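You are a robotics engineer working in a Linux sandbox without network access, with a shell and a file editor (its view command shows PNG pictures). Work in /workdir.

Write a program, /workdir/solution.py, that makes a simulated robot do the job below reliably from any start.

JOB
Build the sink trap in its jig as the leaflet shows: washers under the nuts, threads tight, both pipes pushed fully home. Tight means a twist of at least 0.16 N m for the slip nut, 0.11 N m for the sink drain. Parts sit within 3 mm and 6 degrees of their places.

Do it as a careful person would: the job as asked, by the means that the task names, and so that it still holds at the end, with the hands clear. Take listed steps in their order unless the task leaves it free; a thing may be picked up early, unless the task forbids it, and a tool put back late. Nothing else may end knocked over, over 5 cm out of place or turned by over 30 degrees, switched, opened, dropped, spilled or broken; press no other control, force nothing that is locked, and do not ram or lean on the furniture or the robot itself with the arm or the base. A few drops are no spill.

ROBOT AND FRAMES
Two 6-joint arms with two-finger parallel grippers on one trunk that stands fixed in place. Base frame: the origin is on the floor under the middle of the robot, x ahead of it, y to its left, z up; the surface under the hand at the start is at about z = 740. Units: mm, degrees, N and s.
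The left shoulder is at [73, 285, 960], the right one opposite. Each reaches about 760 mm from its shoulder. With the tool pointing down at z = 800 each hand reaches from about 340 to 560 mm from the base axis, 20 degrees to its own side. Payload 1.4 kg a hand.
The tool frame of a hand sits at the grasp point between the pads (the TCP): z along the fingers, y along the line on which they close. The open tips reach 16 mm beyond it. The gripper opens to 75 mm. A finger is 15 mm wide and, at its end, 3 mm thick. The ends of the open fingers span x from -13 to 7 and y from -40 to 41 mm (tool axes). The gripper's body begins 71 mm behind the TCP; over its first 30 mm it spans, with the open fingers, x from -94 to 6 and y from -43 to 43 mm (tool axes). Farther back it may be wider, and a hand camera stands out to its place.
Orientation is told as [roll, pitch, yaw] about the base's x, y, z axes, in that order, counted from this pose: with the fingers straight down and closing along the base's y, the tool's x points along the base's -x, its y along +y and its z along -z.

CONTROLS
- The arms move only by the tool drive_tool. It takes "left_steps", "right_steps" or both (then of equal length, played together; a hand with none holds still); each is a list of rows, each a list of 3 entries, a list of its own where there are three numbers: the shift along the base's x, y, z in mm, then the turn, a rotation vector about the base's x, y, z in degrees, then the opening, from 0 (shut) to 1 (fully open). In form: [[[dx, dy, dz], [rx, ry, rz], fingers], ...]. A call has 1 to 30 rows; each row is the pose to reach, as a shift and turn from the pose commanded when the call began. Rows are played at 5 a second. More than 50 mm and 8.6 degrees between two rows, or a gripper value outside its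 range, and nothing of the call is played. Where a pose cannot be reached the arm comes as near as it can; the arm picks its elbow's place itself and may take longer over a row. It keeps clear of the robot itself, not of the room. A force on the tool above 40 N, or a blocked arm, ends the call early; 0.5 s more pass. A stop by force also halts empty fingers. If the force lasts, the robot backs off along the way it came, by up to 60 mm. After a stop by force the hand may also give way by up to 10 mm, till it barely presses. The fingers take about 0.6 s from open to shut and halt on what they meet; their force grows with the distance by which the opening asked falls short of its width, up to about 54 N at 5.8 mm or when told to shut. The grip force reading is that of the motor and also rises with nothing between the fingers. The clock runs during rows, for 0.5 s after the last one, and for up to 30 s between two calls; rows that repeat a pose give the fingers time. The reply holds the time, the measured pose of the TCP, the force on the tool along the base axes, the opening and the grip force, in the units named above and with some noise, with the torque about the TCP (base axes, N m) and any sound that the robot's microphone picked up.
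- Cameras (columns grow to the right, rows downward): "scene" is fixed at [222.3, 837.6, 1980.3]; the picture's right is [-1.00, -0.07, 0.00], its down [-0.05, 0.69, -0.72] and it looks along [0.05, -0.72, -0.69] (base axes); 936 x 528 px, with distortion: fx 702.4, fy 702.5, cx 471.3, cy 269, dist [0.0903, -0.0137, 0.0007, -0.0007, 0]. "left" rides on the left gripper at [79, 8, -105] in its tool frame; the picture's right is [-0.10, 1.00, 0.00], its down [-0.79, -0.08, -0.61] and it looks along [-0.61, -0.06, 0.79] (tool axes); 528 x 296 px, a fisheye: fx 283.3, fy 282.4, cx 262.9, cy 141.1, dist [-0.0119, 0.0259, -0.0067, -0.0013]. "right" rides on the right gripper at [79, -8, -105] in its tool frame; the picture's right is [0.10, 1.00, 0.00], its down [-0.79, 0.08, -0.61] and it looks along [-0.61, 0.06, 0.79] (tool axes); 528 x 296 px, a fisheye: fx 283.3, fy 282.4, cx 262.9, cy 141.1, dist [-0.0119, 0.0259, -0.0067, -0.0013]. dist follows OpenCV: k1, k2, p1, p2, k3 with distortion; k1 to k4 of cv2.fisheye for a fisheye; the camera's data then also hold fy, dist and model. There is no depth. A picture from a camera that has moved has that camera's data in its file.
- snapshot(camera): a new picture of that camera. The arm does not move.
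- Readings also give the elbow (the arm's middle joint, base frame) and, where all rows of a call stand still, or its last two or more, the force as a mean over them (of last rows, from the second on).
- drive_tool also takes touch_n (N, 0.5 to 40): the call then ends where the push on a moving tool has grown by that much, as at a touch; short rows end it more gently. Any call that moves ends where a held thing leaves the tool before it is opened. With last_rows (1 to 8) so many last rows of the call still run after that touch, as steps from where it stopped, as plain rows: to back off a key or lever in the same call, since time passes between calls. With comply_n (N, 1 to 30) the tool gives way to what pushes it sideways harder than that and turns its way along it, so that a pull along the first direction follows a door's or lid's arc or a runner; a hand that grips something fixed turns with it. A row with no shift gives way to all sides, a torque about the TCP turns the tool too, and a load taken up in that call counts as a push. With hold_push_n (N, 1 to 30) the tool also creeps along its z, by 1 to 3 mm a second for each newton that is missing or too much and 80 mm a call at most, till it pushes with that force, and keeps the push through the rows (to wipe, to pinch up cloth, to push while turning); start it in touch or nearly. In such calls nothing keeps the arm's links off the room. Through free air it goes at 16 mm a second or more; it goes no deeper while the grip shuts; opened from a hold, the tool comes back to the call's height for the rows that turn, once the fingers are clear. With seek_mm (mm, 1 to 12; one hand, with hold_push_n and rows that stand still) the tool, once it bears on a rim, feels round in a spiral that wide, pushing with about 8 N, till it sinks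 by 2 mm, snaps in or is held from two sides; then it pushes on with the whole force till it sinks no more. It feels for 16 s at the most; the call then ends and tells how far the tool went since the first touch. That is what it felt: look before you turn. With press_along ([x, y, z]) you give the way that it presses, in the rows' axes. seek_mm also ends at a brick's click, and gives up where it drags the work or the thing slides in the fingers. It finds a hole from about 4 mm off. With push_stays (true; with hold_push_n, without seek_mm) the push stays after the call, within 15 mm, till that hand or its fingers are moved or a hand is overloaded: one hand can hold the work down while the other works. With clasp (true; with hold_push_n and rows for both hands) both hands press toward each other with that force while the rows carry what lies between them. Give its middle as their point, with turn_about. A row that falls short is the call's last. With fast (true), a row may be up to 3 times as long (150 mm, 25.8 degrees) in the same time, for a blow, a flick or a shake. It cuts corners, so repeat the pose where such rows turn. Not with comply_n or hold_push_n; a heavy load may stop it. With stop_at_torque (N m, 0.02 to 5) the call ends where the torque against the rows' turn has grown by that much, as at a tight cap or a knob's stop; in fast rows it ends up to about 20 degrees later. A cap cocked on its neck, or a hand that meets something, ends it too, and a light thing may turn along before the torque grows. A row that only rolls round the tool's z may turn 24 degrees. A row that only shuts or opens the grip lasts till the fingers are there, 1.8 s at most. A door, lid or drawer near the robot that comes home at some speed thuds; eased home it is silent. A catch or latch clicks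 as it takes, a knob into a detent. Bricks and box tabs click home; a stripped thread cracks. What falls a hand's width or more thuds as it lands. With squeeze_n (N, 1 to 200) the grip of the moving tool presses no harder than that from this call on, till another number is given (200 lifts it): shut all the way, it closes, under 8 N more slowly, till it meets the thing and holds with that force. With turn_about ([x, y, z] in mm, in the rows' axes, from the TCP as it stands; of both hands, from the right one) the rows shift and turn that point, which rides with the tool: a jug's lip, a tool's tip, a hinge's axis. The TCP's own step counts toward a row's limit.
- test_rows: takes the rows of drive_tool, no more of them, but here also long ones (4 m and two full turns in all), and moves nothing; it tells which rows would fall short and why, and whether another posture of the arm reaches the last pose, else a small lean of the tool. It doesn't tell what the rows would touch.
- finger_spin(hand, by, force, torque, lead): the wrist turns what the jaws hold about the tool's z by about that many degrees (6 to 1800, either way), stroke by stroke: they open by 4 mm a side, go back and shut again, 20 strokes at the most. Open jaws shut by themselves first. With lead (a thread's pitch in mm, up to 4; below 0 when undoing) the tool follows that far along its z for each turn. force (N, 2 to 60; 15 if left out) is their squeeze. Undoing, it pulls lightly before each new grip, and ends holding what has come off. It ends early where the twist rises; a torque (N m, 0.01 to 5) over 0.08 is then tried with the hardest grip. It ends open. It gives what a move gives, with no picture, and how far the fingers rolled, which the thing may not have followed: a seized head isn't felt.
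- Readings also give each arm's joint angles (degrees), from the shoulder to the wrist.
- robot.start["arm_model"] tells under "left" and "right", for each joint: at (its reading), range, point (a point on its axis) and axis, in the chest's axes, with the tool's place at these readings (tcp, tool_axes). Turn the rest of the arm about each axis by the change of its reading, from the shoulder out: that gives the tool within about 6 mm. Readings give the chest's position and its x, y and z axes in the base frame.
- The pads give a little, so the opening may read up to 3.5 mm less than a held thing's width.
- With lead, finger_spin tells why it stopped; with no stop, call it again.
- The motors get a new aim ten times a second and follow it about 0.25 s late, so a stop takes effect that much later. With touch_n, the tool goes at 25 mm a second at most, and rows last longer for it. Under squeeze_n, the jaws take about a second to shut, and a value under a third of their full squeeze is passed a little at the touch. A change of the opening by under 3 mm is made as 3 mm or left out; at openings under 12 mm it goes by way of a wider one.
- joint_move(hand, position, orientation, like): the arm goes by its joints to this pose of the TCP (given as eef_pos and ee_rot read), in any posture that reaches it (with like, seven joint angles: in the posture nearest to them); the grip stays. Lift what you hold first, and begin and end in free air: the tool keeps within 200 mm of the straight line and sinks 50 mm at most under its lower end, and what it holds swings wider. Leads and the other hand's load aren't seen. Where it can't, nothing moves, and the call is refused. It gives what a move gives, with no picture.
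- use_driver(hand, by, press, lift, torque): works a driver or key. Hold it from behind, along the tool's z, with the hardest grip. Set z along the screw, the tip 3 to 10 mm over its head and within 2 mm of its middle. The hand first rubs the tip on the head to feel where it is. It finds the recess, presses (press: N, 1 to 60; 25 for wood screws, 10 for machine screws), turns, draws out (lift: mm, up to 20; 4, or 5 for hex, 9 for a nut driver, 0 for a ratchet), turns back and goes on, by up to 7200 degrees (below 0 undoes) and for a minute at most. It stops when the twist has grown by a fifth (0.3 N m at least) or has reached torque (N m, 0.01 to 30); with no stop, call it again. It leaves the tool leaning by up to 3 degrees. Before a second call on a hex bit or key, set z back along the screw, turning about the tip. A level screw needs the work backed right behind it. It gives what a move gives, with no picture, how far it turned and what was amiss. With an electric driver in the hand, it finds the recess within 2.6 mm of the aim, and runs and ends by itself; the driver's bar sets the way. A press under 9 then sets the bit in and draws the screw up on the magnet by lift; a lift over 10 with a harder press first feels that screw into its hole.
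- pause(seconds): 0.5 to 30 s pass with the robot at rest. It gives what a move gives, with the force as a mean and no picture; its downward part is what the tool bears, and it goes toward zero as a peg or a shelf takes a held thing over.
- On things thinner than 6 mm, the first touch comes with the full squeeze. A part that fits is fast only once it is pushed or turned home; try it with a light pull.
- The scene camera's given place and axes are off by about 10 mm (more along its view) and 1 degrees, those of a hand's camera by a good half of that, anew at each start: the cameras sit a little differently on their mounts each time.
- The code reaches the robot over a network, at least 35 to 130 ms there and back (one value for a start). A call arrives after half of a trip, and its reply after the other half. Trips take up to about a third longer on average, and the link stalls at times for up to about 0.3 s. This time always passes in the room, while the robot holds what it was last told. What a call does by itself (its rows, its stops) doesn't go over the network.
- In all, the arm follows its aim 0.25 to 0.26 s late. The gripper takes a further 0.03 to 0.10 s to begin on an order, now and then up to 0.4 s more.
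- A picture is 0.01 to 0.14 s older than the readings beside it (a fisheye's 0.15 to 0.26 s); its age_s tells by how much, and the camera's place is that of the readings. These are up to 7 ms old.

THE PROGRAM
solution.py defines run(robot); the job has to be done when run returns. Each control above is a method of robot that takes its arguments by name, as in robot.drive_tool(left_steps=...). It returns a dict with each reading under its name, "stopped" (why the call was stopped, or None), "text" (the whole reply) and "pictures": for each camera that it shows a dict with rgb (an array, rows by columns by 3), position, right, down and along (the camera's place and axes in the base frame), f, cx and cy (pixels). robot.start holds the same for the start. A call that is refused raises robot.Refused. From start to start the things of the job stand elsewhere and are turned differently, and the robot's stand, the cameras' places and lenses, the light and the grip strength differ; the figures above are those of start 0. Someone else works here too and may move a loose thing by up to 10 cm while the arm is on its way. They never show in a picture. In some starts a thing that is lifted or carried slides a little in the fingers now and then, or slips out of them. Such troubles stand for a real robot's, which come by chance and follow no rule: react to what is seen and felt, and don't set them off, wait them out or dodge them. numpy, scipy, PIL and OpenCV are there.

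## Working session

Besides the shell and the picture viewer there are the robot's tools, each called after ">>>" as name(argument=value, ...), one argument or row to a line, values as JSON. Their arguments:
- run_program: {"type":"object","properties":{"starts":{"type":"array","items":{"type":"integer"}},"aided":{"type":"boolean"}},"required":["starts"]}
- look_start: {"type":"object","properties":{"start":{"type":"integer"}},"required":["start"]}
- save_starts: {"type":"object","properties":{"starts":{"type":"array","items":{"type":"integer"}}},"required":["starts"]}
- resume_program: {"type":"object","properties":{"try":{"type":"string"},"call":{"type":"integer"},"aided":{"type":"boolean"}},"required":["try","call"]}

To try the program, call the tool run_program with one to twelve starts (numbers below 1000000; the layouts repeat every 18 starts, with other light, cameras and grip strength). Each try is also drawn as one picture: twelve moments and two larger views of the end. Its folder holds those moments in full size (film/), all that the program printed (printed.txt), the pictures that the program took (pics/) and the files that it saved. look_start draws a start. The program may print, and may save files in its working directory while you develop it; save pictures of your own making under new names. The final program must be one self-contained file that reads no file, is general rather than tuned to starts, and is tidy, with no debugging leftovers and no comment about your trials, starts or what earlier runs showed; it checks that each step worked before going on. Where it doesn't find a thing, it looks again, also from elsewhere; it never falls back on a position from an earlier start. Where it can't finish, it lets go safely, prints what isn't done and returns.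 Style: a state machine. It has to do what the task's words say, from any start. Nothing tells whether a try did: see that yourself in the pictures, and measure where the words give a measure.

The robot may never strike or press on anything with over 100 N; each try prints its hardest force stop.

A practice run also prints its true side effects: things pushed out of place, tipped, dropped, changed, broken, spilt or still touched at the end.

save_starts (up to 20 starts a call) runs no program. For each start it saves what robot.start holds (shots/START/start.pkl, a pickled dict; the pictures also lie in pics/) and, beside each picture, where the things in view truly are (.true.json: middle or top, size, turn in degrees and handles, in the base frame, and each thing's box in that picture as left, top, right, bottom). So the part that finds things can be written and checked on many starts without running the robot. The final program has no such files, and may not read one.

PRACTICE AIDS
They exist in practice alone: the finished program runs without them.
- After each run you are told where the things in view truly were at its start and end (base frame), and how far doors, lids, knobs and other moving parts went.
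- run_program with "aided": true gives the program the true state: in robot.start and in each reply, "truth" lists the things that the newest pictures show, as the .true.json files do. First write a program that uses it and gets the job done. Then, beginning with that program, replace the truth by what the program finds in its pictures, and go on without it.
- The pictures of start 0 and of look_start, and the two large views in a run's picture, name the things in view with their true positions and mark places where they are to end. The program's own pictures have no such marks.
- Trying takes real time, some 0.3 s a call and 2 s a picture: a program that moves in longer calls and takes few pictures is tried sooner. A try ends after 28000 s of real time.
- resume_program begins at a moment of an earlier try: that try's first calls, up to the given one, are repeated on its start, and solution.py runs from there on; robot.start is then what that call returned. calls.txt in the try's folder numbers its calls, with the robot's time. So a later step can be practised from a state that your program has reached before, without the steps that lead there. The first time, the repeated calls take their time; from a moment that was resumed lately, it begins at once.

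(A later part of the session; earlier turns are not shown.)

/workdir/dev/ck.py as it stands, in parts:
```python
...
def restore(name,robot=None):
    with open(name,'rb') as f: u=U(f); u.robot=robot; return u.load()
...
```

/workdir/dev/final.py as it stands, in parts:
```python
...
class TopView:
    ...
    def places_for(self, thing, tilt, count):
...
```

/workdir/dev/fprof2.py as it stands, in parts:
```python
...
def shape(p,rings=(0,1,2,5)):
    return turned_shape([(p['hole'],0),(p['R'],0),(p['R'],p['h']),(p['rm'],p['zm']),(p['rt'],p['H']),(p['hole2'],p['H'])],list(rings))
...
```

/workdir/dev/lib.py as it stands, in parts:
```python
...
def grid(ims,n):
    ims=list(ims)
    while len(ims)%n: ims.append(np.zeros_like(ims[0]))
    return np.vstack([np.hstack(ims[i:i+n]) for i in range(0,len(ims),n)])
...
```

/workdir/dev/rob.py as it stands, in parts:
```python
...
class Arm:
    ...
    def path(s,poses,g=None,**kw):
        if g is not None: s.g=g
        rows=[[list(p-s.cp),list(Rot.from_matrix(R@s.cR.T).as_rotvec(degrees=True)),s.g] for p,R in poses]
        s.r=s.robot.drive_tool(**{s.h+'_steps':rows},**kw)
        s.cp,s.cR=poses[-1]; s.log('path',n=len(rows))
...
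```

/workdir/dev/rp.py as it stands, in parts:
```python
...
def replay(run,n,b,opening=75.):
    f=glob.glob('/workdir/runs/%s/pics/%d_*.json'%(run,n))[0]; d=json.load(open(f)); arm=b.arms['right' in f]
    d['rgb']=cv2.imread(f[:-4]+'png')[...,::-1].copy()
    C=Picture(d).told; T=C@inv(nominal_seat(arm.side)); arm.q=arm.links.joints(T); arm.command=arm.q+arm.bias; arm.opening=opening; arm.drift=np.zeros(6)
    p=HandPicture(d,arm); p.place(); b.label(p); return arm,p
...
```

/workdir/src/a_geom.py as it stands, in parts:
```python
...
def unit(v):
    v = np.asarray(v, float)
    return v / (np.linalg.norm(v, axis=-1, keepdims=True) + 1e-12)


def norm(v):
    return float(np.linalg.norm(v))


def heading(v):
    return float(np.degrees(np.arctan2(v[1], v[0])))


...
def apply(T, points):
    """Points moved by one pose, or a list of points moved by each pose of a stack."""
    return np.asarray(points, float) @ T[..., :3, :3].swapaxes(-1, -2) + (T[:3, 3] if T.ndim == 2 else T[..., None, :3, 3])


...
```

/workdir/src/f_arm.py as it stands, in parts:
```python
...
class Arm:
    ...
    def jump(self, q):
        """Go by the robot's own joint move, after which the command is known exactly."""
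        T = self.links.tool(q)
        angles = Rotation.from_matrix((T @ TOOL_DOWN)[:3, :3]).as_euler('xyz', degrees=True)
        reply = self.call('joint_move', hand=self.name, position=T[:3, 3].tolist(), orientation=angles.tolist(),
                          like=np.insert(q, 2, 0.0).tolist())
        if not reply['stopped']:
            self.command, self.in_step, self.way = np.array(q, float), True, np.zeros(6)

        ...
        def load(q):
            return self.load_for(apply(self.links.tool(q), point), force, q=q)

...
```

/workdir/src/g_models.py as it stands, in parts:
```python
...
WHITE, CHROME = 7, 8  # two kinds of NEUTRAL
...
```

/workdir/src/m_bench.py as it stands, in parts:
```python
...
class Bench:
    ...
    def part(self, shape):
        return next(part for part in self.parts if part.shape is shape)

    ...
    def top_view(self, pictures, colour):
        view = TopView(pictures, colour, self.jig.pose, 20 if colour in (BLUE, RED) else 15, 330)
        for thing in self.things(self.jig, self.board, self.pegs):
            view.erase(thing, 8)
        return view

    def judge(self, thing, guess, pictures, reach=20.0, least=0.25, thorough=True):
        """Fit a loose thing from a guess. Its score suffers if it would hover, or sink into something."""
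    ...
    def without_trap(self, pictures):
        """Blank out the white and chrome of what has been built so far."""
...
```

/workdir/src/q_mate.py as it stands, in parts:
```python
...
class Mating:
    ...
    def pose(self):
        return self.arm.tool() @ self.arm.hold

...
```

```bash
cd /workdir; sed -n 1,260p src/m_bench.py
```

```text
# ---------------------------------------------------------------- the bench: what stands where, and getting about

BALL_POINTS = np.vstack([np.eye(3), -np.eye(3)])
PARKED = HOME + [-30.0, 0, 0, 0, 0, 0]
CLUTTER = Thing('whatever may lie on the table', Shape([Box((-2000, -2000, -700), (2000, 2000, 65))], (0, 0, 0), 3000),
                pose=shift(0, 0, TABLE_Z))


class Bench:
    def __init__(self, robot):
        self.arms = []
        self.arms += [Arm(robot, 'left', self.arms), Arm(robot, 'right', self.arms)]
        self.chance = np.random.default_rng(0)
        self.jig = Thing('jig', JIG, BROWN, is_round=False)
        self.leaflet = Thing('leaflet', LEAFLET)
        self.board = Thing('peg board', BOARD, WOOD, is_round=False)
        self.pegs = Thing('pegs', PEGS)
        self.parts = make_parts(self.jig)
        self.bare_spots = np.zeros((0, 3))
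        self.sightings, self.pictures, self.shunned = [], [], []

    def things(self, *without):
        """All that stands on the table at a known place."""
        without += tuple(arm.held for arm in self.arms)
        return [thing for thing in [self.jig, self.leaflet, self.board, self.pegs] + self.parts
                if thing.pose is not None and thing not in without]

    def part(self, shape):
        return next(part for part in self.parts if part.shape is shape)

    def holder(self, part):
        return next((arm for arm in self.arms if arm.held is part), None)

    def loose_parts(self):
        return [part for part in self.parts if part in self.things() and not part.fitted]

    def due(self):
        """The first part of the leaflet that is not done."""
        return next((part for part in self.parts if not part.done), None)

    def is_on_site(self, part):
        """Whether a loose part lies where the trap is to stand, or right beside that."""
        site = apply(self.jig.pose, plane_grid(np.arange(-78, 79, 6.0), np.arange(-32, 53, 6.0), 25).reshape(-1, 3))
        return part.distance(site).min() < 30

    def neighbours(self, part):
        """The other loose parts near a part or near the jig, the nearest first."""
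        apart = {other: min(norm(other.middle - part.middle) - part.shape.radius, norm(other.middle - self.jig.middle) - 80)
                 for other in self.loose_parts() if other is not part}
        return sorted((other for other in apart if apart[other] < other.shape.radius + 70), key=apart.get)

    def obstacles(self, arm, *without, as_parked=False):
        """What an arm has to keep clear of; as_parked takes the other arm to be out of the way if its hand is empty."""
        other = arm.other
        if as_parked and other.held is None:
            return self.things(*without) + [TRUNK] + self.parked_arm(other)
        return self.things(*without) + [TRUNK] + ball_things(arm_balls(other, other.joints(), tool_balls(other)))

    @functools.lru_cache(maxsize=None)
    def parked_arm(self, arm):
        return ball_things(arm_balls(arm, PARKED, hand_balls(arm.side, FULL_OPENING)))

    @functools.lru_cache(maxsize=None)
    def meeting_places(self, arm, count=30000):
        """Poses of the tool, between the two arms, in which it could hold out a part, with their costs."""
        tools = shift(self.chance.uniform([280, -200, 860], [540, 200, 1100], (count, 3)))
        tools[:, :3, :3] = Rotation.from_quat(self.chance.normal(size=(count, 4))).as_matrix()
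        costs = posture_cost(arm.links.joints(tools), 10)
        usable = np.flatnonzero(costs < 28)[:2500]
        return tools[usable], costs[usable] + 10 * (self.peril(tools[usable, :3, 3]) - 1)

    def free_spots(self, part, aside, count=8):
        """Places on the bare table, spread out and near the robot, where a part could be put down."""
        spots, others = self.bare_spots, self.things(part)
        room = np.min([other.distance(spots + 8 * UP) - (70 if other is self.jig else 35) for other in others + [TRUNK]], 0)
        ranges = np.array([np.linalg.norm((spots - arm.links.base)[:, :2], axis=1) for arm in self.arms])
        costs = np.where(room > part.shape.radius, np.abs(ranges - 420).min(0) + (0.2 if aside else 1) * ranges.max(0), np.inf)
        chosen = []
        while len(chosen) < count and np.isfinite(costs).any():
            chosen.append(spots[np.argmin(costs)])
            costs[np.linalg.norm(spots - chosen[-1], axis=1) < 75] = np.inf
        return chosen

    def peril(self, points):
        """How bad it would be to drop something at these points: the higher, and the nearer the table's edge, the worse."""
        x, y, height = np.moveaxis(apply(inv(self.jig.pose), points), -1, 0)
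        return np.abs(height) / 150 * (1 + np.maximum(220 - np.minimum(TABLE_END - np.abs(x), TABLE_FRONT + y), 0) / 60)

    def righting(self):
        """By how many degrees the trap has to be tipped, along and across the jig, to stand upright.

        The wall arm is then a trifle high, since the flange hangs low on it.
        """
        bend = self.parts[0]
        return np.degrees((bend.goal() @ rot_y(-0.25) - bend.pose)[:3, 2] @ self.jig.pose[:3, :2])

    def room(self, arm, q, as_parked=False):
        return gaps(arm_balls(arm, q, tool_balls(arm)), self.obstacles(arm, as_parked=as_parked) + [CLUTTER])

    def distaste(self, arm, Q):
        """A cost for postures like those in which this arm has just had trouble."""
        return sum(50 * np.exp(-np.linalg.norm(Q - q, axis=-1) / 20) for hand, q in self.shunned if hand is arm)

    # -- moving

    def go(self, arm, q):
        """Take an arm through free air to true joint angles."""
        def peril(Q):
            return self.peril(apply(arm.links.tool(Q) @ arm.hold, [arm.held.shape.middle])[..., 0, :])

        arm.drift = np.zeros(6)
        for clutter, room, slope in (([CLUTTER], 30, 0.2), ([CLUTTER], ROOMY, 0.12), ([], ROOMY, 0.1), ([], 18, 0.04), ([], 15, 0.0)):
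            path = find_path(arm, arm.joints(), q, tool_balls(arm), self.obstacles(arm) + clutter, room, slope, self.chance,
                             arm.held and peril)
            if path is not None:
                break
        else:
            raise Trouble('there is no free way for the %s arm' % arm.name)
        note('path', arm, path, room, slope)
        for via in path:
            self.get_in_step(arm)
            before = arm.q
            if arm.follow(arm.eased(arm.q, arm.readings_for(via)), rest=int(via is path[-1])):
                raise Trouble('the %s arm was stopped on its way' % arm.name)
        arm.learn_lag(np.abs(arm.q - before) > 3)
        self.get_in_step(arm)

    def get_in_step(self, arm):
        if not arm.in_step and gaps(arm_balls(arm, arm.joints(), tool_balls(arm)), self.obstacles(arm)) > 12:
            arm.jump(arm.q)

    def park(self, arm):
        if arm.held is None and travel(arm.joints(), PARKED) > 60:
            self.go(arm, PARKED)

    # -- looking

    def look(self, arm):
        picture = arm.look()
        self.label(picture)
        return picture

    def screens(self, arm, *without):
        """What may hide things from an arm's camera."""
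        other, camera = arm.other, (arm.tool() @ arm.seat)[:3, 3]
        hand = moved_balls(other.tool(), hand_balls(other.side, other.opening)) + [0, 0, 0, 3.0]
        things = self.things(self.leaflet, self.pegs, *without) + [ball_thing(hand)]
        return [thing for thing in things if norm(thing.middle - camera) < thing.shape.radius + 260]

    def label(self, picture):
        """Class a picture's pixels by colour, leaving out the white of the leaflet, the jig's labels and the robot."""
        picture.hues = colours(picture)
        picture.kind = picture.hues.copy()
        into, other = inv(picture.pose), picture.arm.other
        for thing, faces in ((self.jig, JIG_LABELS), (self.leaflet, [LEAFLET_FACE])):
            for face in faces if thing.pose is not None else ():
                picture.paint(picture.kind, apply(into @ thing.pose, face), UNKNOWN)
        balls = moved_balls(into, arm_balls(other, other.true_joints(picture.other_q), hand_balls(other.side, FULL_OPENING)))
        for ball in balls[balls[:, 2] > 2 * balls[:, 3]]:
            radius = 1.15 * picture.focal[0] * ball[3] / norm(ball[:3])
            cv2.circle(picture.kind, np.round(picture.project(ball[:3])).astype(int), int(radius) + 2, UNKNOWN, -1)

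    def recalibrate(self):
        self.jig.pose = calibrate(self.arms, self.sightings, self.jig.pose)
        for picture in self.pictures:
            picture.place()

    def best_view(self, arm, Q, costs, target):
        """The cheapest of the viewpoints that has room and a free line of sight, with its cost."""
        for batch in np.array_split(np.argsort(costs), len(costs) // 40 + 1):
            for i in batch[self.room(arm, Q[batch], True) > ROOMY + 8] if len(batch) else ():
                eye = (arm.links.tool(Q[i]) @ arm.seat)[:3, 3]
                sight = np.linspace(target + 35 * unit(eye - target), eye, 40)
                if all(thing.distance(sight).min() > 9 for thing in self.things() if norm(thing.middle - target) > 30):
                    return costs[i], arm, Q[i]
        return np.inf, arm, None

    def aim_at(self, target, seen=(), near=170.0, square_to=(0, 0, 0)):
        """Bring a camera close to a point, away from the camera places `seen`. Returns its arm, or None."""
        options = []
        for arm in self.arms:
            Q, ranges = viewpoints(arm, target, near, near + 280, 8, self.chance)
            sides = unit((arm.links.tool(Q) @ arm.seat)[:, :3, 3] - target)
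            costs = ranges + 0.1 * travel(arm.q, Q) + 150 * np.maximum(0.6 - sides[:, 2], 0) + 300 * np.abs(sides @ square_to)
            for eye in seen:
                costs += 500 * np.maximum(0.55 - np.linalg.norm(sides - unit(eye - target), axis=1), 0)
            options.append(self.best_view(arm, Q, costs, target) if arm.held is None else (np.inf, arm, None))
        _, arm, q = min(options, key=lambda option: option[0])
        if q is None:
            return None
        self.park(arm.other)
        self.go(arm, q)
        return arm

    def look_at(self, target, times, known=(), near=170.0):
        """Take close pictures of a point, from other sides than the known ones, till there are so many."""
        taken = []
        for _ in range(times - len(known)):
            arm = self.aim_at(target, [picture.pose[:3, 3] for picture in [*known, *taken]], near)
            if arm:
                taken.append(self.look(arm))
        return taken

    def sweep(self, look, offset=0.0):
        """Swing each arm over the table, high up. Returns the pictures taken on the way."""
        pictures = []
        for arm in self.arms:
            self.park(arm.other)
            for k, azimuth in enumerate(np.arange(-40 if arm.side < 0 else -100, 61, 20) + offset):
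                q = np.array([azimuth, -16, 112, 62, 90, 0.0] if k % 2 else [azimuth, 0, 103, 84, 90, 0.0])
                if self.room(arm, q) > ROOMY + 5:
                    self.go(arm, q)
                    pictures.append(look(arm))
        return pictures

    # -- the jig and the arms' calibration

    def find_jig(self):
        for arm in self.arms:
            if seat_camera(arm, [p for p in self.pictures if p.arm is arm]) < 0.7:
                raise Trouble('the %s camera does not show its own fingers' % arm.name)
        for picture in self.pictures:
            picture.place()
        found = [(*search_jig(picture), picture) for picture in self.pictures]
        support, sighting, picture = max(found, key=lambda one: one[0])
        if support < 0.62:
            raise Trouble('the jig was not found')
        self.jig.pose = picture.pose @ sighting.T
        self.sightings = [sighting for support, sighting, picture in found
                          if support > 0.62 and norm((picture.pose @ sighting.T - self.jig.pose)[:3, 3]) < 90]
        self.recalibrate()
        for picture in self.pictures:
            self.label(picture)
        self.leaflet.pose = find_leaflet(self.calibrated_pictures(), self.jig.pose)

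    def calibrated_pictures(self):
        return [p for p in self.pictures if any(sighting.arm is p.arm for sighting in self.sightings)]

    def study_jig(self, arm, count=7):
        """Look at the jig in postures that differ as much as they can, to learn how the arm stands."""
        self.park(arm.other)
        target = self.jig.middle
        Q, ranges = viewpoints(arm, target, 230, 640, 14, self.chance, 8000)
        for _ in range(count if len(Q) else 0):
            used = [sighting.q for sighting in self.sightings if sighting.arm is arm] + [arm.q]
            novelty = cdist(Q, used, 'euclidean', w=np.repeat([2.25, 1.0], 3)).min(1)
            q = self.best_view(arm, Q, 0.25 * ranges - novelty, target)[2]
            if q is None:
                break
            self.go(arm, q)
            picture = self.look(arm)
            self.pictures.append(picture)
            T = inv(picture.pose) @ self.jig.pose
            outline = Outline(picture, JIG, T, spacing=5)
            guesses = [(U, ((8, 6, 4), (3, 2))) for U in slid(outline, T, 40 if len(used) < 4 else 15, 2)] if outline.count > 30 else []
            support, sighting = sight_jig(picture, guesses)
            if support < 0.62:
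                support, sighting = search_jig(picture)
```

```bash
cd /workdir; sed -n 260,400p src/m_bench.py; awk '$1>=693 && $1<=786' runs/077_start180/log.txt | grep -v "still there\|  path" | cut -c1-200 | head -30; ls runs/077_start180/pics | wc -l
```

```text
                support, sighting = search_jig(picture)
            if support > 0.62:
                self.sightings.append(sighting)
                self.jig.pose = calibrate(self.arms, self.sightings, self.jig.pose)

    # -- the parts

    def find_board(self, pictures):
        """Find the peg board, whose pegs face the same way as the jig's labels."""
        self.identify([self.board], pictures)
        if self.board.pose is not None:
            self.pegs.pose = self.board.pose @ rot_z(0 if self.board.pose[:3, 0] @ self.jig.pose[:3, 0] > 0 else 180)

    def note_bare_table(self, pictures):
        view = TopView(pictures, TABLE, self.jig.pose, 0, 150)
        bare = cv2.erode((view.map > 0).astype(np.uint8), np.ones((31, 31), np.uint8), borderValue=0) > 0
        self.bare_spots = view.points[::7, ::7][bare[::7, ::7]]

    def level_for(self, thing, point):
        """The height over the table at which a thing would rest at this point: on a peg, the board or the jig's plate."""
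        bases = [(self.pegs, 22.0)] * thing.is_soft + [(self.board, 14.0), (self.jig, 10.1)]
        for base, height in bases:
            if base in self.things(thing) and base.distance(np.array([[point[0], point[1], TABLE_Z + height - 3]]))[0] < 0:
                return height
        return 0.0

    def top_view(self, pictures, colour):
        view = TopView(pictures, colour, self.jig.pose, 20 if colour in (BLUE, RED) else 15, 330)
        for thing in self.things(self.jig, self.board, self.pegs):
            view.erase(thing, 8)
        return view

    def judge(self, thing, guess, pictures, reach=20.0, least=0.25, thorough=True):
        """Fit a loose thing from a guess. Its score suffers if it would hover, or sink into something."""
        others = self.things(self.leaflet, thing)
        score, pose = locate(thing, guess, pictures, [other for other in others if other is not self.pegs], reach, least,
                             self.chance if thorough else None)
        skin = apply(pose, thing.shape.surface(3.0))
        gap = gaps(np.hstack([skin, 0 * skin[:, :1]]), others)
        return score - 0.015 * max(abs(gap) - 5, 0), pose

    def grounded(self, thing, pose):
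        """A fitted pose set right in tilt and height, as far as the thing evidently lies flat on something."""
        middle, up = apply(pose, thing.shape.middle), pose[2, :3]
        for peg in apply(self.pegs.pose, PEG_TOPS) if thing.is_soft and self.pegs.pose is not None else ():
            if norm((peg - middle)[:2]) < 16:
                return shift(peg)
        for tilt in thing.tilts:
            normal = rot_x(tilt)[2, :3]
            if thing.is_round:
                normal = apply(rot_z(heading(up) - heading(normal)), normal)
            if angle_between(up, normal) < 6:
                pose = about(middle, swing(pose[:3, :3] @ normal, UP)) @ pose
                break
        skin = apply(pose, thing.shape.surface(1.5))
        lowest = skin[skin[:, 2] < skin[:, 2].min() + 0.7].mean(0)
        drop = skin[:, 2].min() - TABLE_Z - self.level_for(thing, lowest)
        return shift(0, 0, -drop * (abs(drop) < 10)) @ pose

    def polish(self, thing, score, pose, pictures):
        """Try to better a weak fit by starting again from poses near it."""
        for k in range(30):
            if score > 0.75:
                break
            jolt = nudge(self.chance.normal(size=6) * [4, 4, 3, 12, 12, 15] * self.chance.uniform(0.3, 1.3) * (k > 0))
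            guess = about(apply(pose, thing.shape.middle), jolt) @ pose
            score, pose = max((score, pose), self.judge(thing, guess, pictures, 12.0, thorough=k % 8 == 0), key=lambda fitted: fitted[0])
        return score, pose

    def identify(self, wanted, pictures, least=0.45):
        """Set the poses of those wanted things that the pictures show; large ones have to score `least`."""
        views, found = {colour: self.top_view(pictures, colour) for colour in {thing.colour for thing in wanted}}, []
        for kind in {thing.shape: thing for thing in wanted}.values():
            for tilt in kind.tilts:
                for guess in views[kind.colour].places_for(kind, tilt, 2 if kind.shape.radius > 60 else 3 + len(wanted)):
                    guess = shift(0, 0, self.level_for(kind, apply(guess, kind.shape.middle))) @ guess
                    score, pose = self.judge(kind, guess, pictures, thorough=False)
                    found.append((score - 0.04 * (tilt != kind.tilts[0]), pose, kind.shape))

        def is_vacant(pose, shape):
            return all(np.mean(part.distance(apply(pose, shape.surface(8.0))) < 6) < 0.25 for part in self.parts if part in self.things())

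        tried = []
        for score, pose, shape in sorted(found, key=lambda one: -one[0]):
            thing = next((thing for thing in wanted if thing.shape is shape and thing.pose is None), None)
            if thing and score > 0.25 and tried.count(shape) < 4 and is_vacant(pose, shape):
                tried.append(shape)
                if shape.radius < 60:
                    score, pose = self.polish(thing, score, pose, pictures)
                if score > (0.52 if shape.radius < 60 else least):
                    thing.pose = self.grounded(thing, pose)

    def look_closer(self, pictures, times):
        """Take close pictures of whatever the pictures show that is not accounted for. Returns them."""
        view, taken = self.top_view(pictures, NEUTRAL), []
        disc = stencil(plane_grid(*[np.arange(-17, 18)] * 2, 0).reshape(-1, 3)[:, :2] * 0.9, view.CELL, 12)
        spots = [T[:3, 3] + 18 * UP for score, T in view.best_places(lambda yaw: disc, [0], 12, 42) if score > 0.22]
        for spot in sorted(spots, key=lambda spot: -spot[1]):
            near = [p for p in taken if norm(p.pose[:3, 3] - spot) < 260 and p.shows(p.pixels(spot + 25 * BALL_POINTS)).all()]
            taken += self.look_at(spot, times, near)
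        return self.without_trap(taken)

    def without_trap(self, pictures):
        """Blank out the white and chrome of what has been built so far."""
        skins = [apply(part.pose, part.shape.surface(8.0)) for part in self.parts if part.fitted]
        for picture in pictures if skins else ():
            covered, points = np.zeros_like(picture.kind), apply(inv(picture.pose), np.vstack(skins))
            for point in points[points[:, 2] > 30]:
                cv2.circle(covered, np.round(picture.project(point)).astype(int), int(9 * picture.focal[0] / norm(point)) + 2, 1, -1)
            picture.kind[(covered > 0) & (picture.kind == NEUTRAL)] = UNKNOWN
        return pictures

    def forget_moved(self, pictures):
        """Forget the places of loose things that the pictures show to have gone."""
        for thing in self.things(self.jig, self.leaflet, self.pegs, *[part for part in self.parts if part.fitted]):
            view = TopView(pictures, thing.colour, self.jig.pose, thing.middle[2] - TABLE_Z, 330)
            near = np.linalg.norm(view.points - thing.middle, axis=-1) < thing.shape.radius
            under = view.map[near][thing.distance(view.points[near]) < (0 if thing is self.board else 4)]
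            note('log', 'still there', thing.name, np.mean(under > -0.3))
            if thing is self.board and np.mean(under > -0.3) < 0.7:
                self.board.pose = self.pegs.pose = None
            elif thing is not self.board and np.mean(under > -0.3) < 0.15:
                thing.lose(thing.middle)

    def take_stock(self, pictures):
        """Find all the things whose places are not known, beginning with these pictures."""
        self.forget_moved(self.without_trap(pictures))
        if self.board.pose is None:
            self.find_board(pictures)
        self.identify([part for part in self.missing() if part.shape.radius > 60 or part.is_soft], pictures, 0.62)
        pictures = pictures + self.look_closer(pictures, 2)
        self.identify(self.missing(), pictures)
        self.note_bare_table(pictures)

    def missing(self):
        return [part for part in self.parts if part.pose is None]
693 STATE plan tailpiece t=1336 cpu=143
693 STATE search tailpiece t=1336 cpu=143
785 STOCK board:130,-639,747/0 tailp:? arm:-61,-766,755/90 flang:633,-213,748/0 gaske:58,-653,766/0 drain:495,-58,759/0 strai:117,-491,756/0
785 TROUBLE the tailpiece was not found
785 STATE recover tailpiece t=1534 cpu=179
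786 STATE examine tailpiece t=1564 cpu=179
714
```

```bash
cd /workdir/dev; cat > t14.py <<'E'
"""crops of the pictures between two calls around a true point: t14.py RUN from to x y z"""
from ck import *
d=glob.glob('/workdir/runs/%s*'%sys.argv[1])[0]; a,b=map(int,sys.argv[2:4]); P=np.array(sys.argv[4:7],float)
calls=[l.split() for l in open(d+'/calls.txt')]; snaps=[int(w[0]) for w in calls if len(w)>3 and w[3]=='snapshot']
files=sorted(glob.glob(d+'/pics/*.png')); print(len(snaps),len(files),files[:5],files[-1])
E
python t14.py 077_start180 693 785 623 -424 756; ls /workdir/runs/077_start180/pics | sed -n 1,12p | tr '\n' ' '; ls | tr '\n' ' '
```

```text
354 357 ['/workdir/runs/077_start180/pics/000_left.png', '/workdir/runs/077_start180/pics/000_right.png', '/workdir/runs/077_start180/pics/000_scene.png', '/workdir/runs/077_start180/pics/005_left.png', '/workdir/runs/077_start180/pics/007_left.png'] /workdir/runs/077_start180/pics/998_right.png
000_left.json 000_left.png 000_right.json 000_right.png 000_scene.json 000_scene.png 005_left.json 005_left.png 007_left.json 007_left.png 010_left.json 010_left.png __pycache__ a.txt arm1.py arm2.py b.txt brief.sh build.py cache0.pkl cache1.pkl cache10.pkl cache11.pkl cache12.pkl cache13.pkl cache14.pkl cache15.pkl cache16.pkl cache17.pkl cache2.pkl cache3.pkl cache4.pkl cache5.pkl cache6.pkl cache7.pkl cache8.pkl cache9.pkl cal7.pkl cal7.py cal8.py cem0.py cem1.py ck.py col0.py core.py dev_solution.py dim1.py ed.py exp.py f.sh final.py find0.py find1.py fing.pkl fing0.py fing1.py g.py gz.py head.txt jig0.py jig1.py jig2.py jigT.pkl jigT2.pkl lag.txt last.sh leaf0.py lib.py log.txt mem.py mkb.py ortho0.py ov.py ov0.png ov1.png ov2.png parts1.py plan0.py plan15.pkl plan17.pkl plan2.pkl plan7.pkl plan9.pkl rec.py reg.py rob.py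 rp.py sh.sh sheet.py states.py survey0.py t1.py t10.py t11.py t12.py t13.py t14.py t2.py t3.py t4.py t5.py t6.py t7.py t8.py t9.py t_align.py t_mock.py t_path.py tap0.py thr.pkl thr0.py thumbs.py tp.py truth.py v.png v1.py why.py x_nut.py 
```

```bash
cd /workdir/dev; head -c 600 ../runs/077_start180/pics/7*_right.json | head -12 | cut -c1-600; echo; head -5 rp.py rec.py why.py thumbs.py | cut -c1-170; cat > t14.py <<'E'
"""crops of the pictures between two calls around a true point: t14.py RUN from to x y z"""
from ck import *
d=glob.glob('/workdir/runs/%s*'%sys.argv[1])[0]; a,b=map(int,sys.argv[2:4]); P=np.array(sys.argv[4:7],float); ims=[]
for f in sorted(glob.glob(d+'/pics/*.png'),key=lambda f:int(os.path.basename(f).split('_')[0])):
    n=int(os.path.basename(f).split('_')[0])
    if a<=n<=b:
        j=json.load(open(f[:-3]+'json')); j['rgb']=cv2.imread(f)[...,::-1].copy()
        Rm=np.array([j['right'],j['down'],j['along']]); X=Rm@(P-np.array(j['position']))
        th=np.arctan2(norm(X[:2]),X[2]); uv=np.array([j['cx'],j['cy']])+j['f']*th*unit(X[:2])
        if 10<uv[0]<518 and 10<uv[1]<286:
            im=cv2.copyMakeBorder(j['rgb'],80,80,80,80,0); x,y=uv.astype(int)
            im=cv2.resize(im[y+10:y+150,x:x+160],None,fx=1.5,fy=1.5)[::-1,::-1,::-1].copy(); cv2.putText(im,'%d %d'%(n,norm(X)),(3,14),0,.5,(0,255,255),1); ims.append(im)
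print(len(ims)); cv2.imwrite('v.png',grid(ims[:15],5))
E
python t14.py 077_start180 693 785 623 -424 756
```

```text
==> ../runs/077_start180/pics/703_right.json <==
{"position": [205.8, -537.8, 945.6], "right": [-0.4124, 0.9108, -0.0196], "down": [0.4502, 0.2224, 0.8647], "along": [0.792, 0.3479, -0.5018], "f": 283.3, "cx": 262.9, "cy": 141.1, "fy": 282.4, "dist": [-0.0119, 0.0259, -0.0067, -0.0013], "model": "fisheye", "age_s": 0.16}
==> ../runs/077_start180/pics/710_right.json <==
{"position": [204.2, -537.7, 944.3], "right": [-0.4114, 0.9112, -0.0233], "down": [0.4457, 0.2234, 0.8669], "along": [0.795, 0.3462, -0.498], "f": 283.3, "cx": 262.9, "cy": 141.1, "fy": 282.4, "dist": [-0.0119, 0.0259, -0.0067, -0.0013], "model": "fisheye", "age_s": 0.159}
==> ../runs/077_start180/pics/717_right.json <==
{"position": [204.3, -532.5, 946.0], "right": [-0.403, 0.914, -0.0461], "down": [0.4456, 0.24, 0.8625], "along": [0.7994, 0.3271, -0.504], "f": 283.3, "cx": 262.9, "cy": 141.1, "fy": 282.4, "dist": [-0.0119, 0.0259, -0.0067, -0.0013], "model": "fisheye", "age_s": 0.158}
==> ../runs/077_start180/pics/724_right.json <==
{"position": [184.6, -503.4, 988.2], "right": [-0.1346, 0.9907, -0.017], "down": [0.5068, 0.0836, 0.858], "along": [0.8515, 0.1069, -0.5134], "f": 283.3, "cx": 262.9, "cy": 141.1, "fy": 282.4, "dist": [-0.0119, 0.0259, -0.0067, -0.0013], "model": "fisheye", "age_s": 0.156}
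==> ../runs/077_start180/pics/728_right.json <==
{"position": [281.2, -688.1, 960.7], "right": [-0.8403, 0.5417, -0.0192], "down": [0.4204, 0.6737, 0.6077], "along": [0.342, 0.5026, -0.7939], "f": 283.3, "cx": 262.9, "cy": 141.1, "fy": 282.4, "dist": [-0.0119, 0.0259, -0.0067, -0.0013], "model": "fisheye", "age_s": 0.157}
==> ../runs/077_start180/pics/731_right.json <==
{"position": [265.1, -541.9, 968.1], "right": [0.4546, 0.89, -0.0354], "down": [0.7578, -0.3655, 0.5404], "along": [0.468, -0.2725, -0.8406], "f": 283.3, "cx": 262.9, "cy": 141.1, "fy": 282.4, "dist": [-0.0119, 0.0259, -0.0067, -0.0013], "model": "fisheye", "age_s": 0.183}

==> rp.py <==
from plan0 import *
def replay(run,n,b,opening=75.):
    f=glob.glob('/workdir/runs/%s/pics/%d_*.json'%(run,n))[0]; d=json.load(open(f)); arm=b.arms['right' in f]
    d['rgb']=cv2.imread(f[:-4]+'png')[...,::-1].copy()
    C=Picture(d).told; T=C@inv(nominal_seat(arm.side)); arm.q=arm.links.joints(T); arm.command=arm.q+arm.bias; arm.opening=opening; arm.drift=np.zeros(6)

==> rec.py <==
import pickle,time
class Recorder:
    def __init__(s,robot): s.robot=robot; s.start=robot.start; s.Refused=robot.Refused; s.log=[('start',{},robot.start)]
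    def __getattr__(s,name):
        def f(**kw):

==> why.py <==
from ck import *
def seen_off(b,p,arm,grip):
    seen=apply(inv(grip@arm.seat),p.in_sight); return np.degrees(np.arctan2(seen[:2],seen[2])).round(0)

==> thumbs.py <==
import sys,glob,cv2,numpy as np,os
run,a,b,step=sys.argv[1],*map(int,sys.argv[2:5]); ims=[]
fs=sorted(glob.glob('/workdir/runs/%s/pics/*.png'%run),key=lambda f:int(os.path.basename(f).split('_')[0]))
for f in [f for f in fs if a<=int(os.path.basename(f).split('_')[0])<=b][::step]:
    im=cv2.resize(cv2.imread(f)[::-1,::-1][36:,100:428],None,fx=.45,fy=.45,interpolation=cv2.INTER_AREA); cv2.putText(im,os.path.basename(f).replace('_','')[:5],(2,11),0,
18
```

View /workdir/dev/v.png

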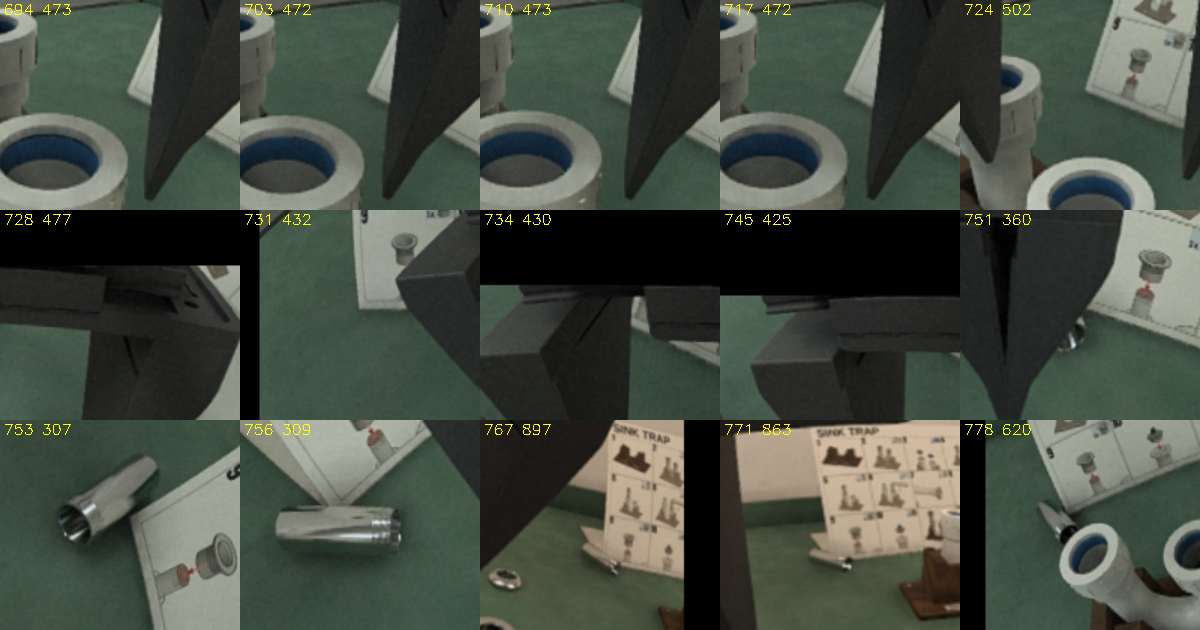

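```bash
cd /workdir/dev; cat rp.py | sed -n 5,20p; grep -n "LEAFLET" -A2 ../src/g_models.py; ls ../runs/077_start180/ck_*search*; cat > t15.py <<'E'
from rp import *
from ck import *
d='/workdir/runs/077_start180'
f=sorted(glob.glob(d+'/ck_*_search.pkl'),key=lambda f:int(f.split('ck_')[1].split('_')[0]))[2]; a=int(f.split('ck_')[1].split('_')[0])
job,_=restore(f); b=job.bench; part=b.parts[5]; print(f,part.last_seen)
ns=sorted(int(os.path.basename(g).split('_')[0]) for g in glob.glob(d+'/pics/*.json')); ns=[n for n in ns if a<n<=884]
pics=[replay('077_start180',n,b) for n in ns]
print('leaflet',b.leaflet.pose[:3,3],heading(b.leaflet.pose[:3,0]),'jig',b.jig.pose[:3,3],heading(b.jig.pose[:3,0]))
off=np.array([0,0,0.]); P=np.array([623,-424,756.]); print('in leaflet frame',apply(inv(b.leaflet.pose),P))
b.without_trap(pics); v=b.top_view(pics,CHROME); im=np.clip((v.map+1)*127,0,255).astype(np.uint8)
im=cv2.cvtColor(cv2.resize(im,None,fx=2.5,fy=2.5),cv2.COLOR_GRAY2BGR); cv2.imwrite('v.png',im)
for tilt in part.tilts:
    for g in v.places_for(part,tilt,4):
        s,T=b.judge(part,g,pics,thorough=False); print(tilt,apply(g,part.shape.middle).round(),round(s,2),apply(T,part.shape.middle).round())
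pickle.dump(ns,open('/tmp/ns.pkl','wb'))
E
python t15.py
```

```text
    C=Picture(d).told; T=C@inv(nominal_seat(arm.side)); arm.q=arm.links.joints(T); arm.command=arm.q+arm.bias; arm.opening=opening; arm.drift=np.zeros(6)
    p=HandPicture(d,arm); p.place(); b.label(p); return arm,p
if __name__=='__main__':
    job=Job(Mock()); b=job.bench; b.jig.pose=shift(560,25,740)@rot_z(-90); dr=b.part(DRAIN); ims=[]
    for run,ns in (('071_start113',((1233,45),(1235,22),(1238,8),(1242,0),(1254,45),(1255,22),(1257,8),(1267,0))),('071_start117',((166,45),(168,22),(171,8),(173,0)))):
      for n,back in ns:
        arm,p=replay(run,n,b); rim=apply(arm.tool(),np.array(PAD)+back*UP); guess=shift(rim-38*UP); dr.pose=guess
        out=[]
        for reach in (20,45):
            s,T=locate(dr,guess,[p],[],reach,.25,b.chance); out.append('%d: %.2f %s'%(reach,s,(apply(inv(arm.tool()),apply(T,38*UP))-PAD-back*UP).round(0)))
        b.look=lambda a:p; g=Gauge(b,arm,dr,LOOSE); s=g.look()[dr]
        m=silhouette_match(p,dr,inv(arm.tool()@arm.seat)@dr.pose,[],2)[0]
        print(n,out,'gauge %.2f'%s,(apply(inv(arm.tool()),apply(dr.pose,38*UP))-PAD-back*UP).round(0),'match %.2f'%m)
66:LEAFLET = Shape([(Box((-225, 0, 0), (225, 150, 340)), rot_x(-30))], (0, 150, 110), 300, 3.0)
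67:LEAFLET_FACE = apply(rot_x(-33), [(-222, 0, 0), (222, 0, 0), (222, 0, 340), (-222, 0, 340)])
68-JIG_LABELS = [np.array(rectangle(s * 17, s * 64, -56, -35, 10)[:4], float) for s in (-1, 1)]
../runs/077_start180/ck_265_search.pkl
../runs/077_start180/ck_693_search.pkl
../runs/077_start180/ck_798_search.pkl
../runs/077_start180/ck_895_search.pkl
../runs/077_start180/ck_994_search.pkl
/workdir/runs/077_start180/ck_798_search.pkl [ 346.8  -444.13  760.  ]
leaflet [ 491.54 -615.75  740.  ] -124.96570333596952 jig [ 320.21 -467.55  740.26] -139.0423816025349
in leaflet frame [-232.47   -2.16   16.  ]Traceback (most recent call last):
  File "/workdir/dev/t15.py", line 10, in <module>
    b.without_trap(pics); v=b.top_view(pics,CHROME); im=np.clip((v.map+1)*127,0,255).astype(np.uint8)
    ~~~~~~~~~~~~~~^^^^^^
  File "/workdir/src/m_bench.py", line 366, in without_trap
    covered, points = np.zeros_like(picture.kind), apply(inv(picture.pose), np.vstack(skins))
                                    ^^^^^^^^^^^^
AttributeError: 'tuple' object has no attribute 'kind'
```

View /workdir/dev/v.png

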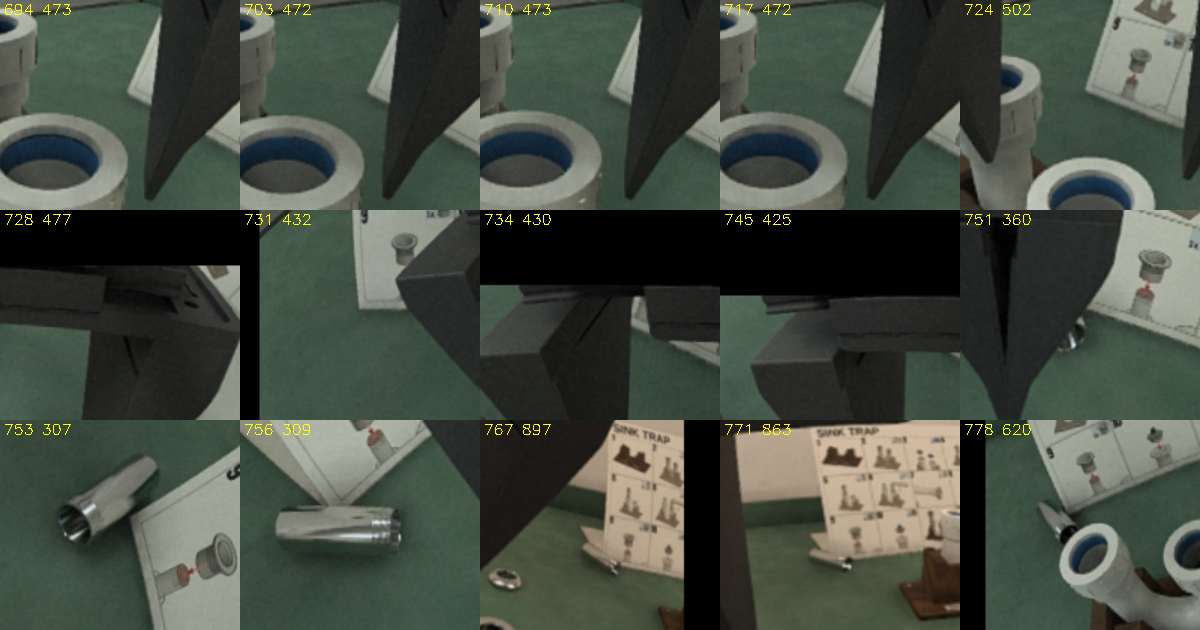

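```bash
cd /workdir/dev; sed -i "s/replay('077_start180',n,b) for/replay('077_start180',n,b)[1] for/; s/P=np.array(\[623,-424,756.\]);/P=apply(b.jig.pose@inv(shift(343,-449,740)@rot_z(-136)),np.array([623,-424,756.])); print(P);/" t15.py; python t15.py
```

```text
/workdir/runs/077_start180/ck_798_search.pkl [ 346.8  -444.13  760.  ]
leaflet [ 491.54 -615.75  740.  ] -124.96570333596952 jig [ 320.21 -467.55  740.26] -139.0423816025349
[ 601.14 -457.44  756.26]
in leaflet frame [-192.54   -0.9    16.26]
90 [ 362. -773.  756.] 0.3 [ 372. -778.  751.]
90 [ 383. -846.  756.] 0.3 [ 386. -832.  745.]
90 [ 365. -822.  756.] 0.37 [ 366. -814.  754.]
90 [ 379. -746.  756.] 0.44 [ 384. -771.  751.]
79 [ 362. -773.  764.] 0.21 [ 370. -782.  750.]
79 [ 383. -846.  764.] 0.33 [ 392. -841.  763.]
79 [ 365. -822.  764.] 0.31 [ 367. -813.  769.]
79 [ 379. -746.  764.] 0.43 [ 388. -766.  756.]
0 [ -41. -852.  782.] -0.24 [ -41. -856.  796.]
0 [-102. -778.  782.] -0.36 [-109. -779.  784.]
0 [ -66. -819.  782.] 0.0 [ -66. -819.  782.]
0 [ 281. -565.  782.] 0.0 [ 281. -565.  782.]
```

View /workdir/dev/v.png

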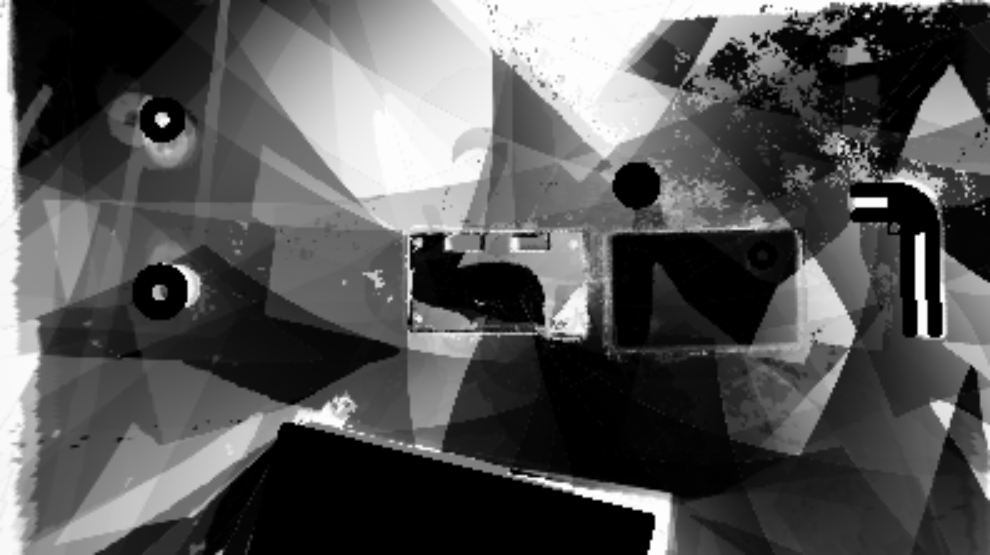

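```bash
cd /workdir; show(){ awk -v a=$2 -v b=$3 '$1>=a && $1<=b' runs/077_start$1/log.txt | grep -v "$4" | cut -c1-${5:-170}; }
n=$(grep "EXAMINED wall arm" runs/077_start190/log.txt | head -1 | cut -d' ' -f1); show 190 $n 1800 "  path\|advance\|#\|still there\|  look\|STATE plan\|STATE handle\|reached\|closed" 210 | head -90
```

```text
1134 STATE examine wall arm t=2208 cpu=251
1134 EXAMINED wall arm -0.4 0.2 1.1 bend [-1.2  0.3  0.6  0.4  1.2  0.7] arm 509 -335 879 y-89 t1
1134 STATE choose wall arm t=2208 cpu=251
1134 PLAN wall flange pick l z12 t0 j3=89 o17 | pass>r z3 | place r z3 t67 j3=95 o17
1139   spotted wall flange 0.62 [ 0.5  1.3 -2.3  3.3  1.6 -0.2]
1157 PLAN wall flange pass>r z3 | place r z3 t57 j3=95 o17
1178 PLAN wall flange place r z3 t57 j3=95 o17
1178 STATE bring wall flange t=2288 cpu=261
1184 STATE slide_on wall flange t=2302 cpu=264
1184 hook -1.0 [-0.83 -0.09  0.55] [14.16 14.23] [18.21 40.49]
1197 rock 7
1200 rock 10
1203 TROUBLE the wall flange does not go on
1203 STATE recover wall flange t=2342 cpu=268
1207 PLAN wall flange place r z3 t78 j3=111 o17
1207 STATE bring wall flange t=2348 cpu=268
1209 STOPPED drive_tool stopped in row 14 (right hand): the held thing left the tool; the commanded pose is now the measured one
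1209 SOUND heard thud
1209 TROUBLE the right arm was stopped on its way
1209 STATE recover wall flange t=2355 cpu=269
1210 STATE search wall flange t=2356 cpu=269
1298 STOCK board:551,-471,747/0 flang:698,-364,748/0 gaske:521,-539,766/0 drain:694,-15,759/0 strai:428,-463,756/0
1298 PLAN wall flange pick r z14 t37 j3=33 o17 above | pass>l z3 | pass>r z3 | place r z3 t73 j3=133 o17
1300 STOPPED drive_tool stopped in row 29 (right hand): the arm was blocked; the commanded pose is now the measured one
1300 TROUBLE the right arm was stopped on its way
1300 STATE recover wall flange t=2576 cpu=287
1301 STOPPED drive_tool stopped in row 2 (right hand): the arm was blocked; the commanded pose is now the measured one
1302 STATE search wall flange t=2580 cpu=287
1392 STOCK board:551,-471,747/0 flang:699,-365,748/0 gaske:521,-539,766/0 drain:694,-15,759/0 strai:428,-463,756/0
1392 PLAN wall flange pick r z14 t37 j3=32 o17 above | put r z14 t37 j3=125 o17
1393 TROUBLE there is no free way for the right arm
1393 STATE recover wall flange t=2768 cpu=298
1394 STATE search wall flange t=2771 cpu=298
1438 REACH left hand out of reach, approached as far as the arm can row 12 (row 12: the arm would meet the robot's body; short by 3.0 mm and 3.0 degrees)
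1438 TROUBLE the left arm was stopped on its way
1438 STATE recover wall flange t=2860 cpu=301
1439 STATE search wall flange t=2861 cpu=301
1520 STOCK board:551,-471,747/0 flang:698,-365,748/0 gaske:521,-539,766/0 drain:694,-15,759/0 strai:428,-463,756/0
1520 PLAN wall flange pick r z14 t37 j3=35 o17 above | put r z14 t37 j3=125 o17
1521 TROUBLE there is no free way for the right arm
1521 STATE recover wall flange t=3039 cpu=312
1522 STATE search wall flange t=3042 cpu=312
1609 STOCK board:551,-471,747/0 flang:700,-365,748/0 gaske:521,-539,766/0 drain:694,-15,759/0 strai:428,-463,756/0
1609 PLAN wall flange pick r z14 t37 j3=33 o17 above | put r z14 t37 j3=125 o17
1612 STOPPED drive_tool stopped in row 30 (right hand): the arm was blocked; the commanded pose is now the measured one
1612 TROUBLE the right arm was stopped on its way
1612 STATE recover wall flange t=3256 cpu=325
1613 STATE search wall flange t=3256 cpu=325
1695 STOCK board:551,-471,747/0 flang:699,-364,748/0 gaske:521,-539,766/0 drain:694,-15,759/0 strai:428,-463,756/0
1695 PLAN wall flange pick r z14 t37 j3=32 o17 above | put r z14 t37 j3=125 o17
1696 TROUBLE there is no free way for the right arm
1696 STATE recover wall flange t=3447 cpu=337
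1697 STATE search wall flange t=3450 cpu=337
1777 STOCK board:551,-471,747/0 flang:696,-370,748/0 gaske:521,-539,766/0 drain:694,-15,759/0 strai:428,-463,756/0
1777 PLAN wall flange pick r z14 t37 j3=35 o17 above | put r z14 t37 j3=125 o17
1779 STOPPED drive_tool stopped in row 30 (right hand): the arm was blocked; the commanded pose is now the measured one
1779 TROUBLE the right arm was stopped on its way
1779 STATE give_up wall flange t=3636 cpu=347
1781 STATE finish wall flange t=3638 cpu=347
```

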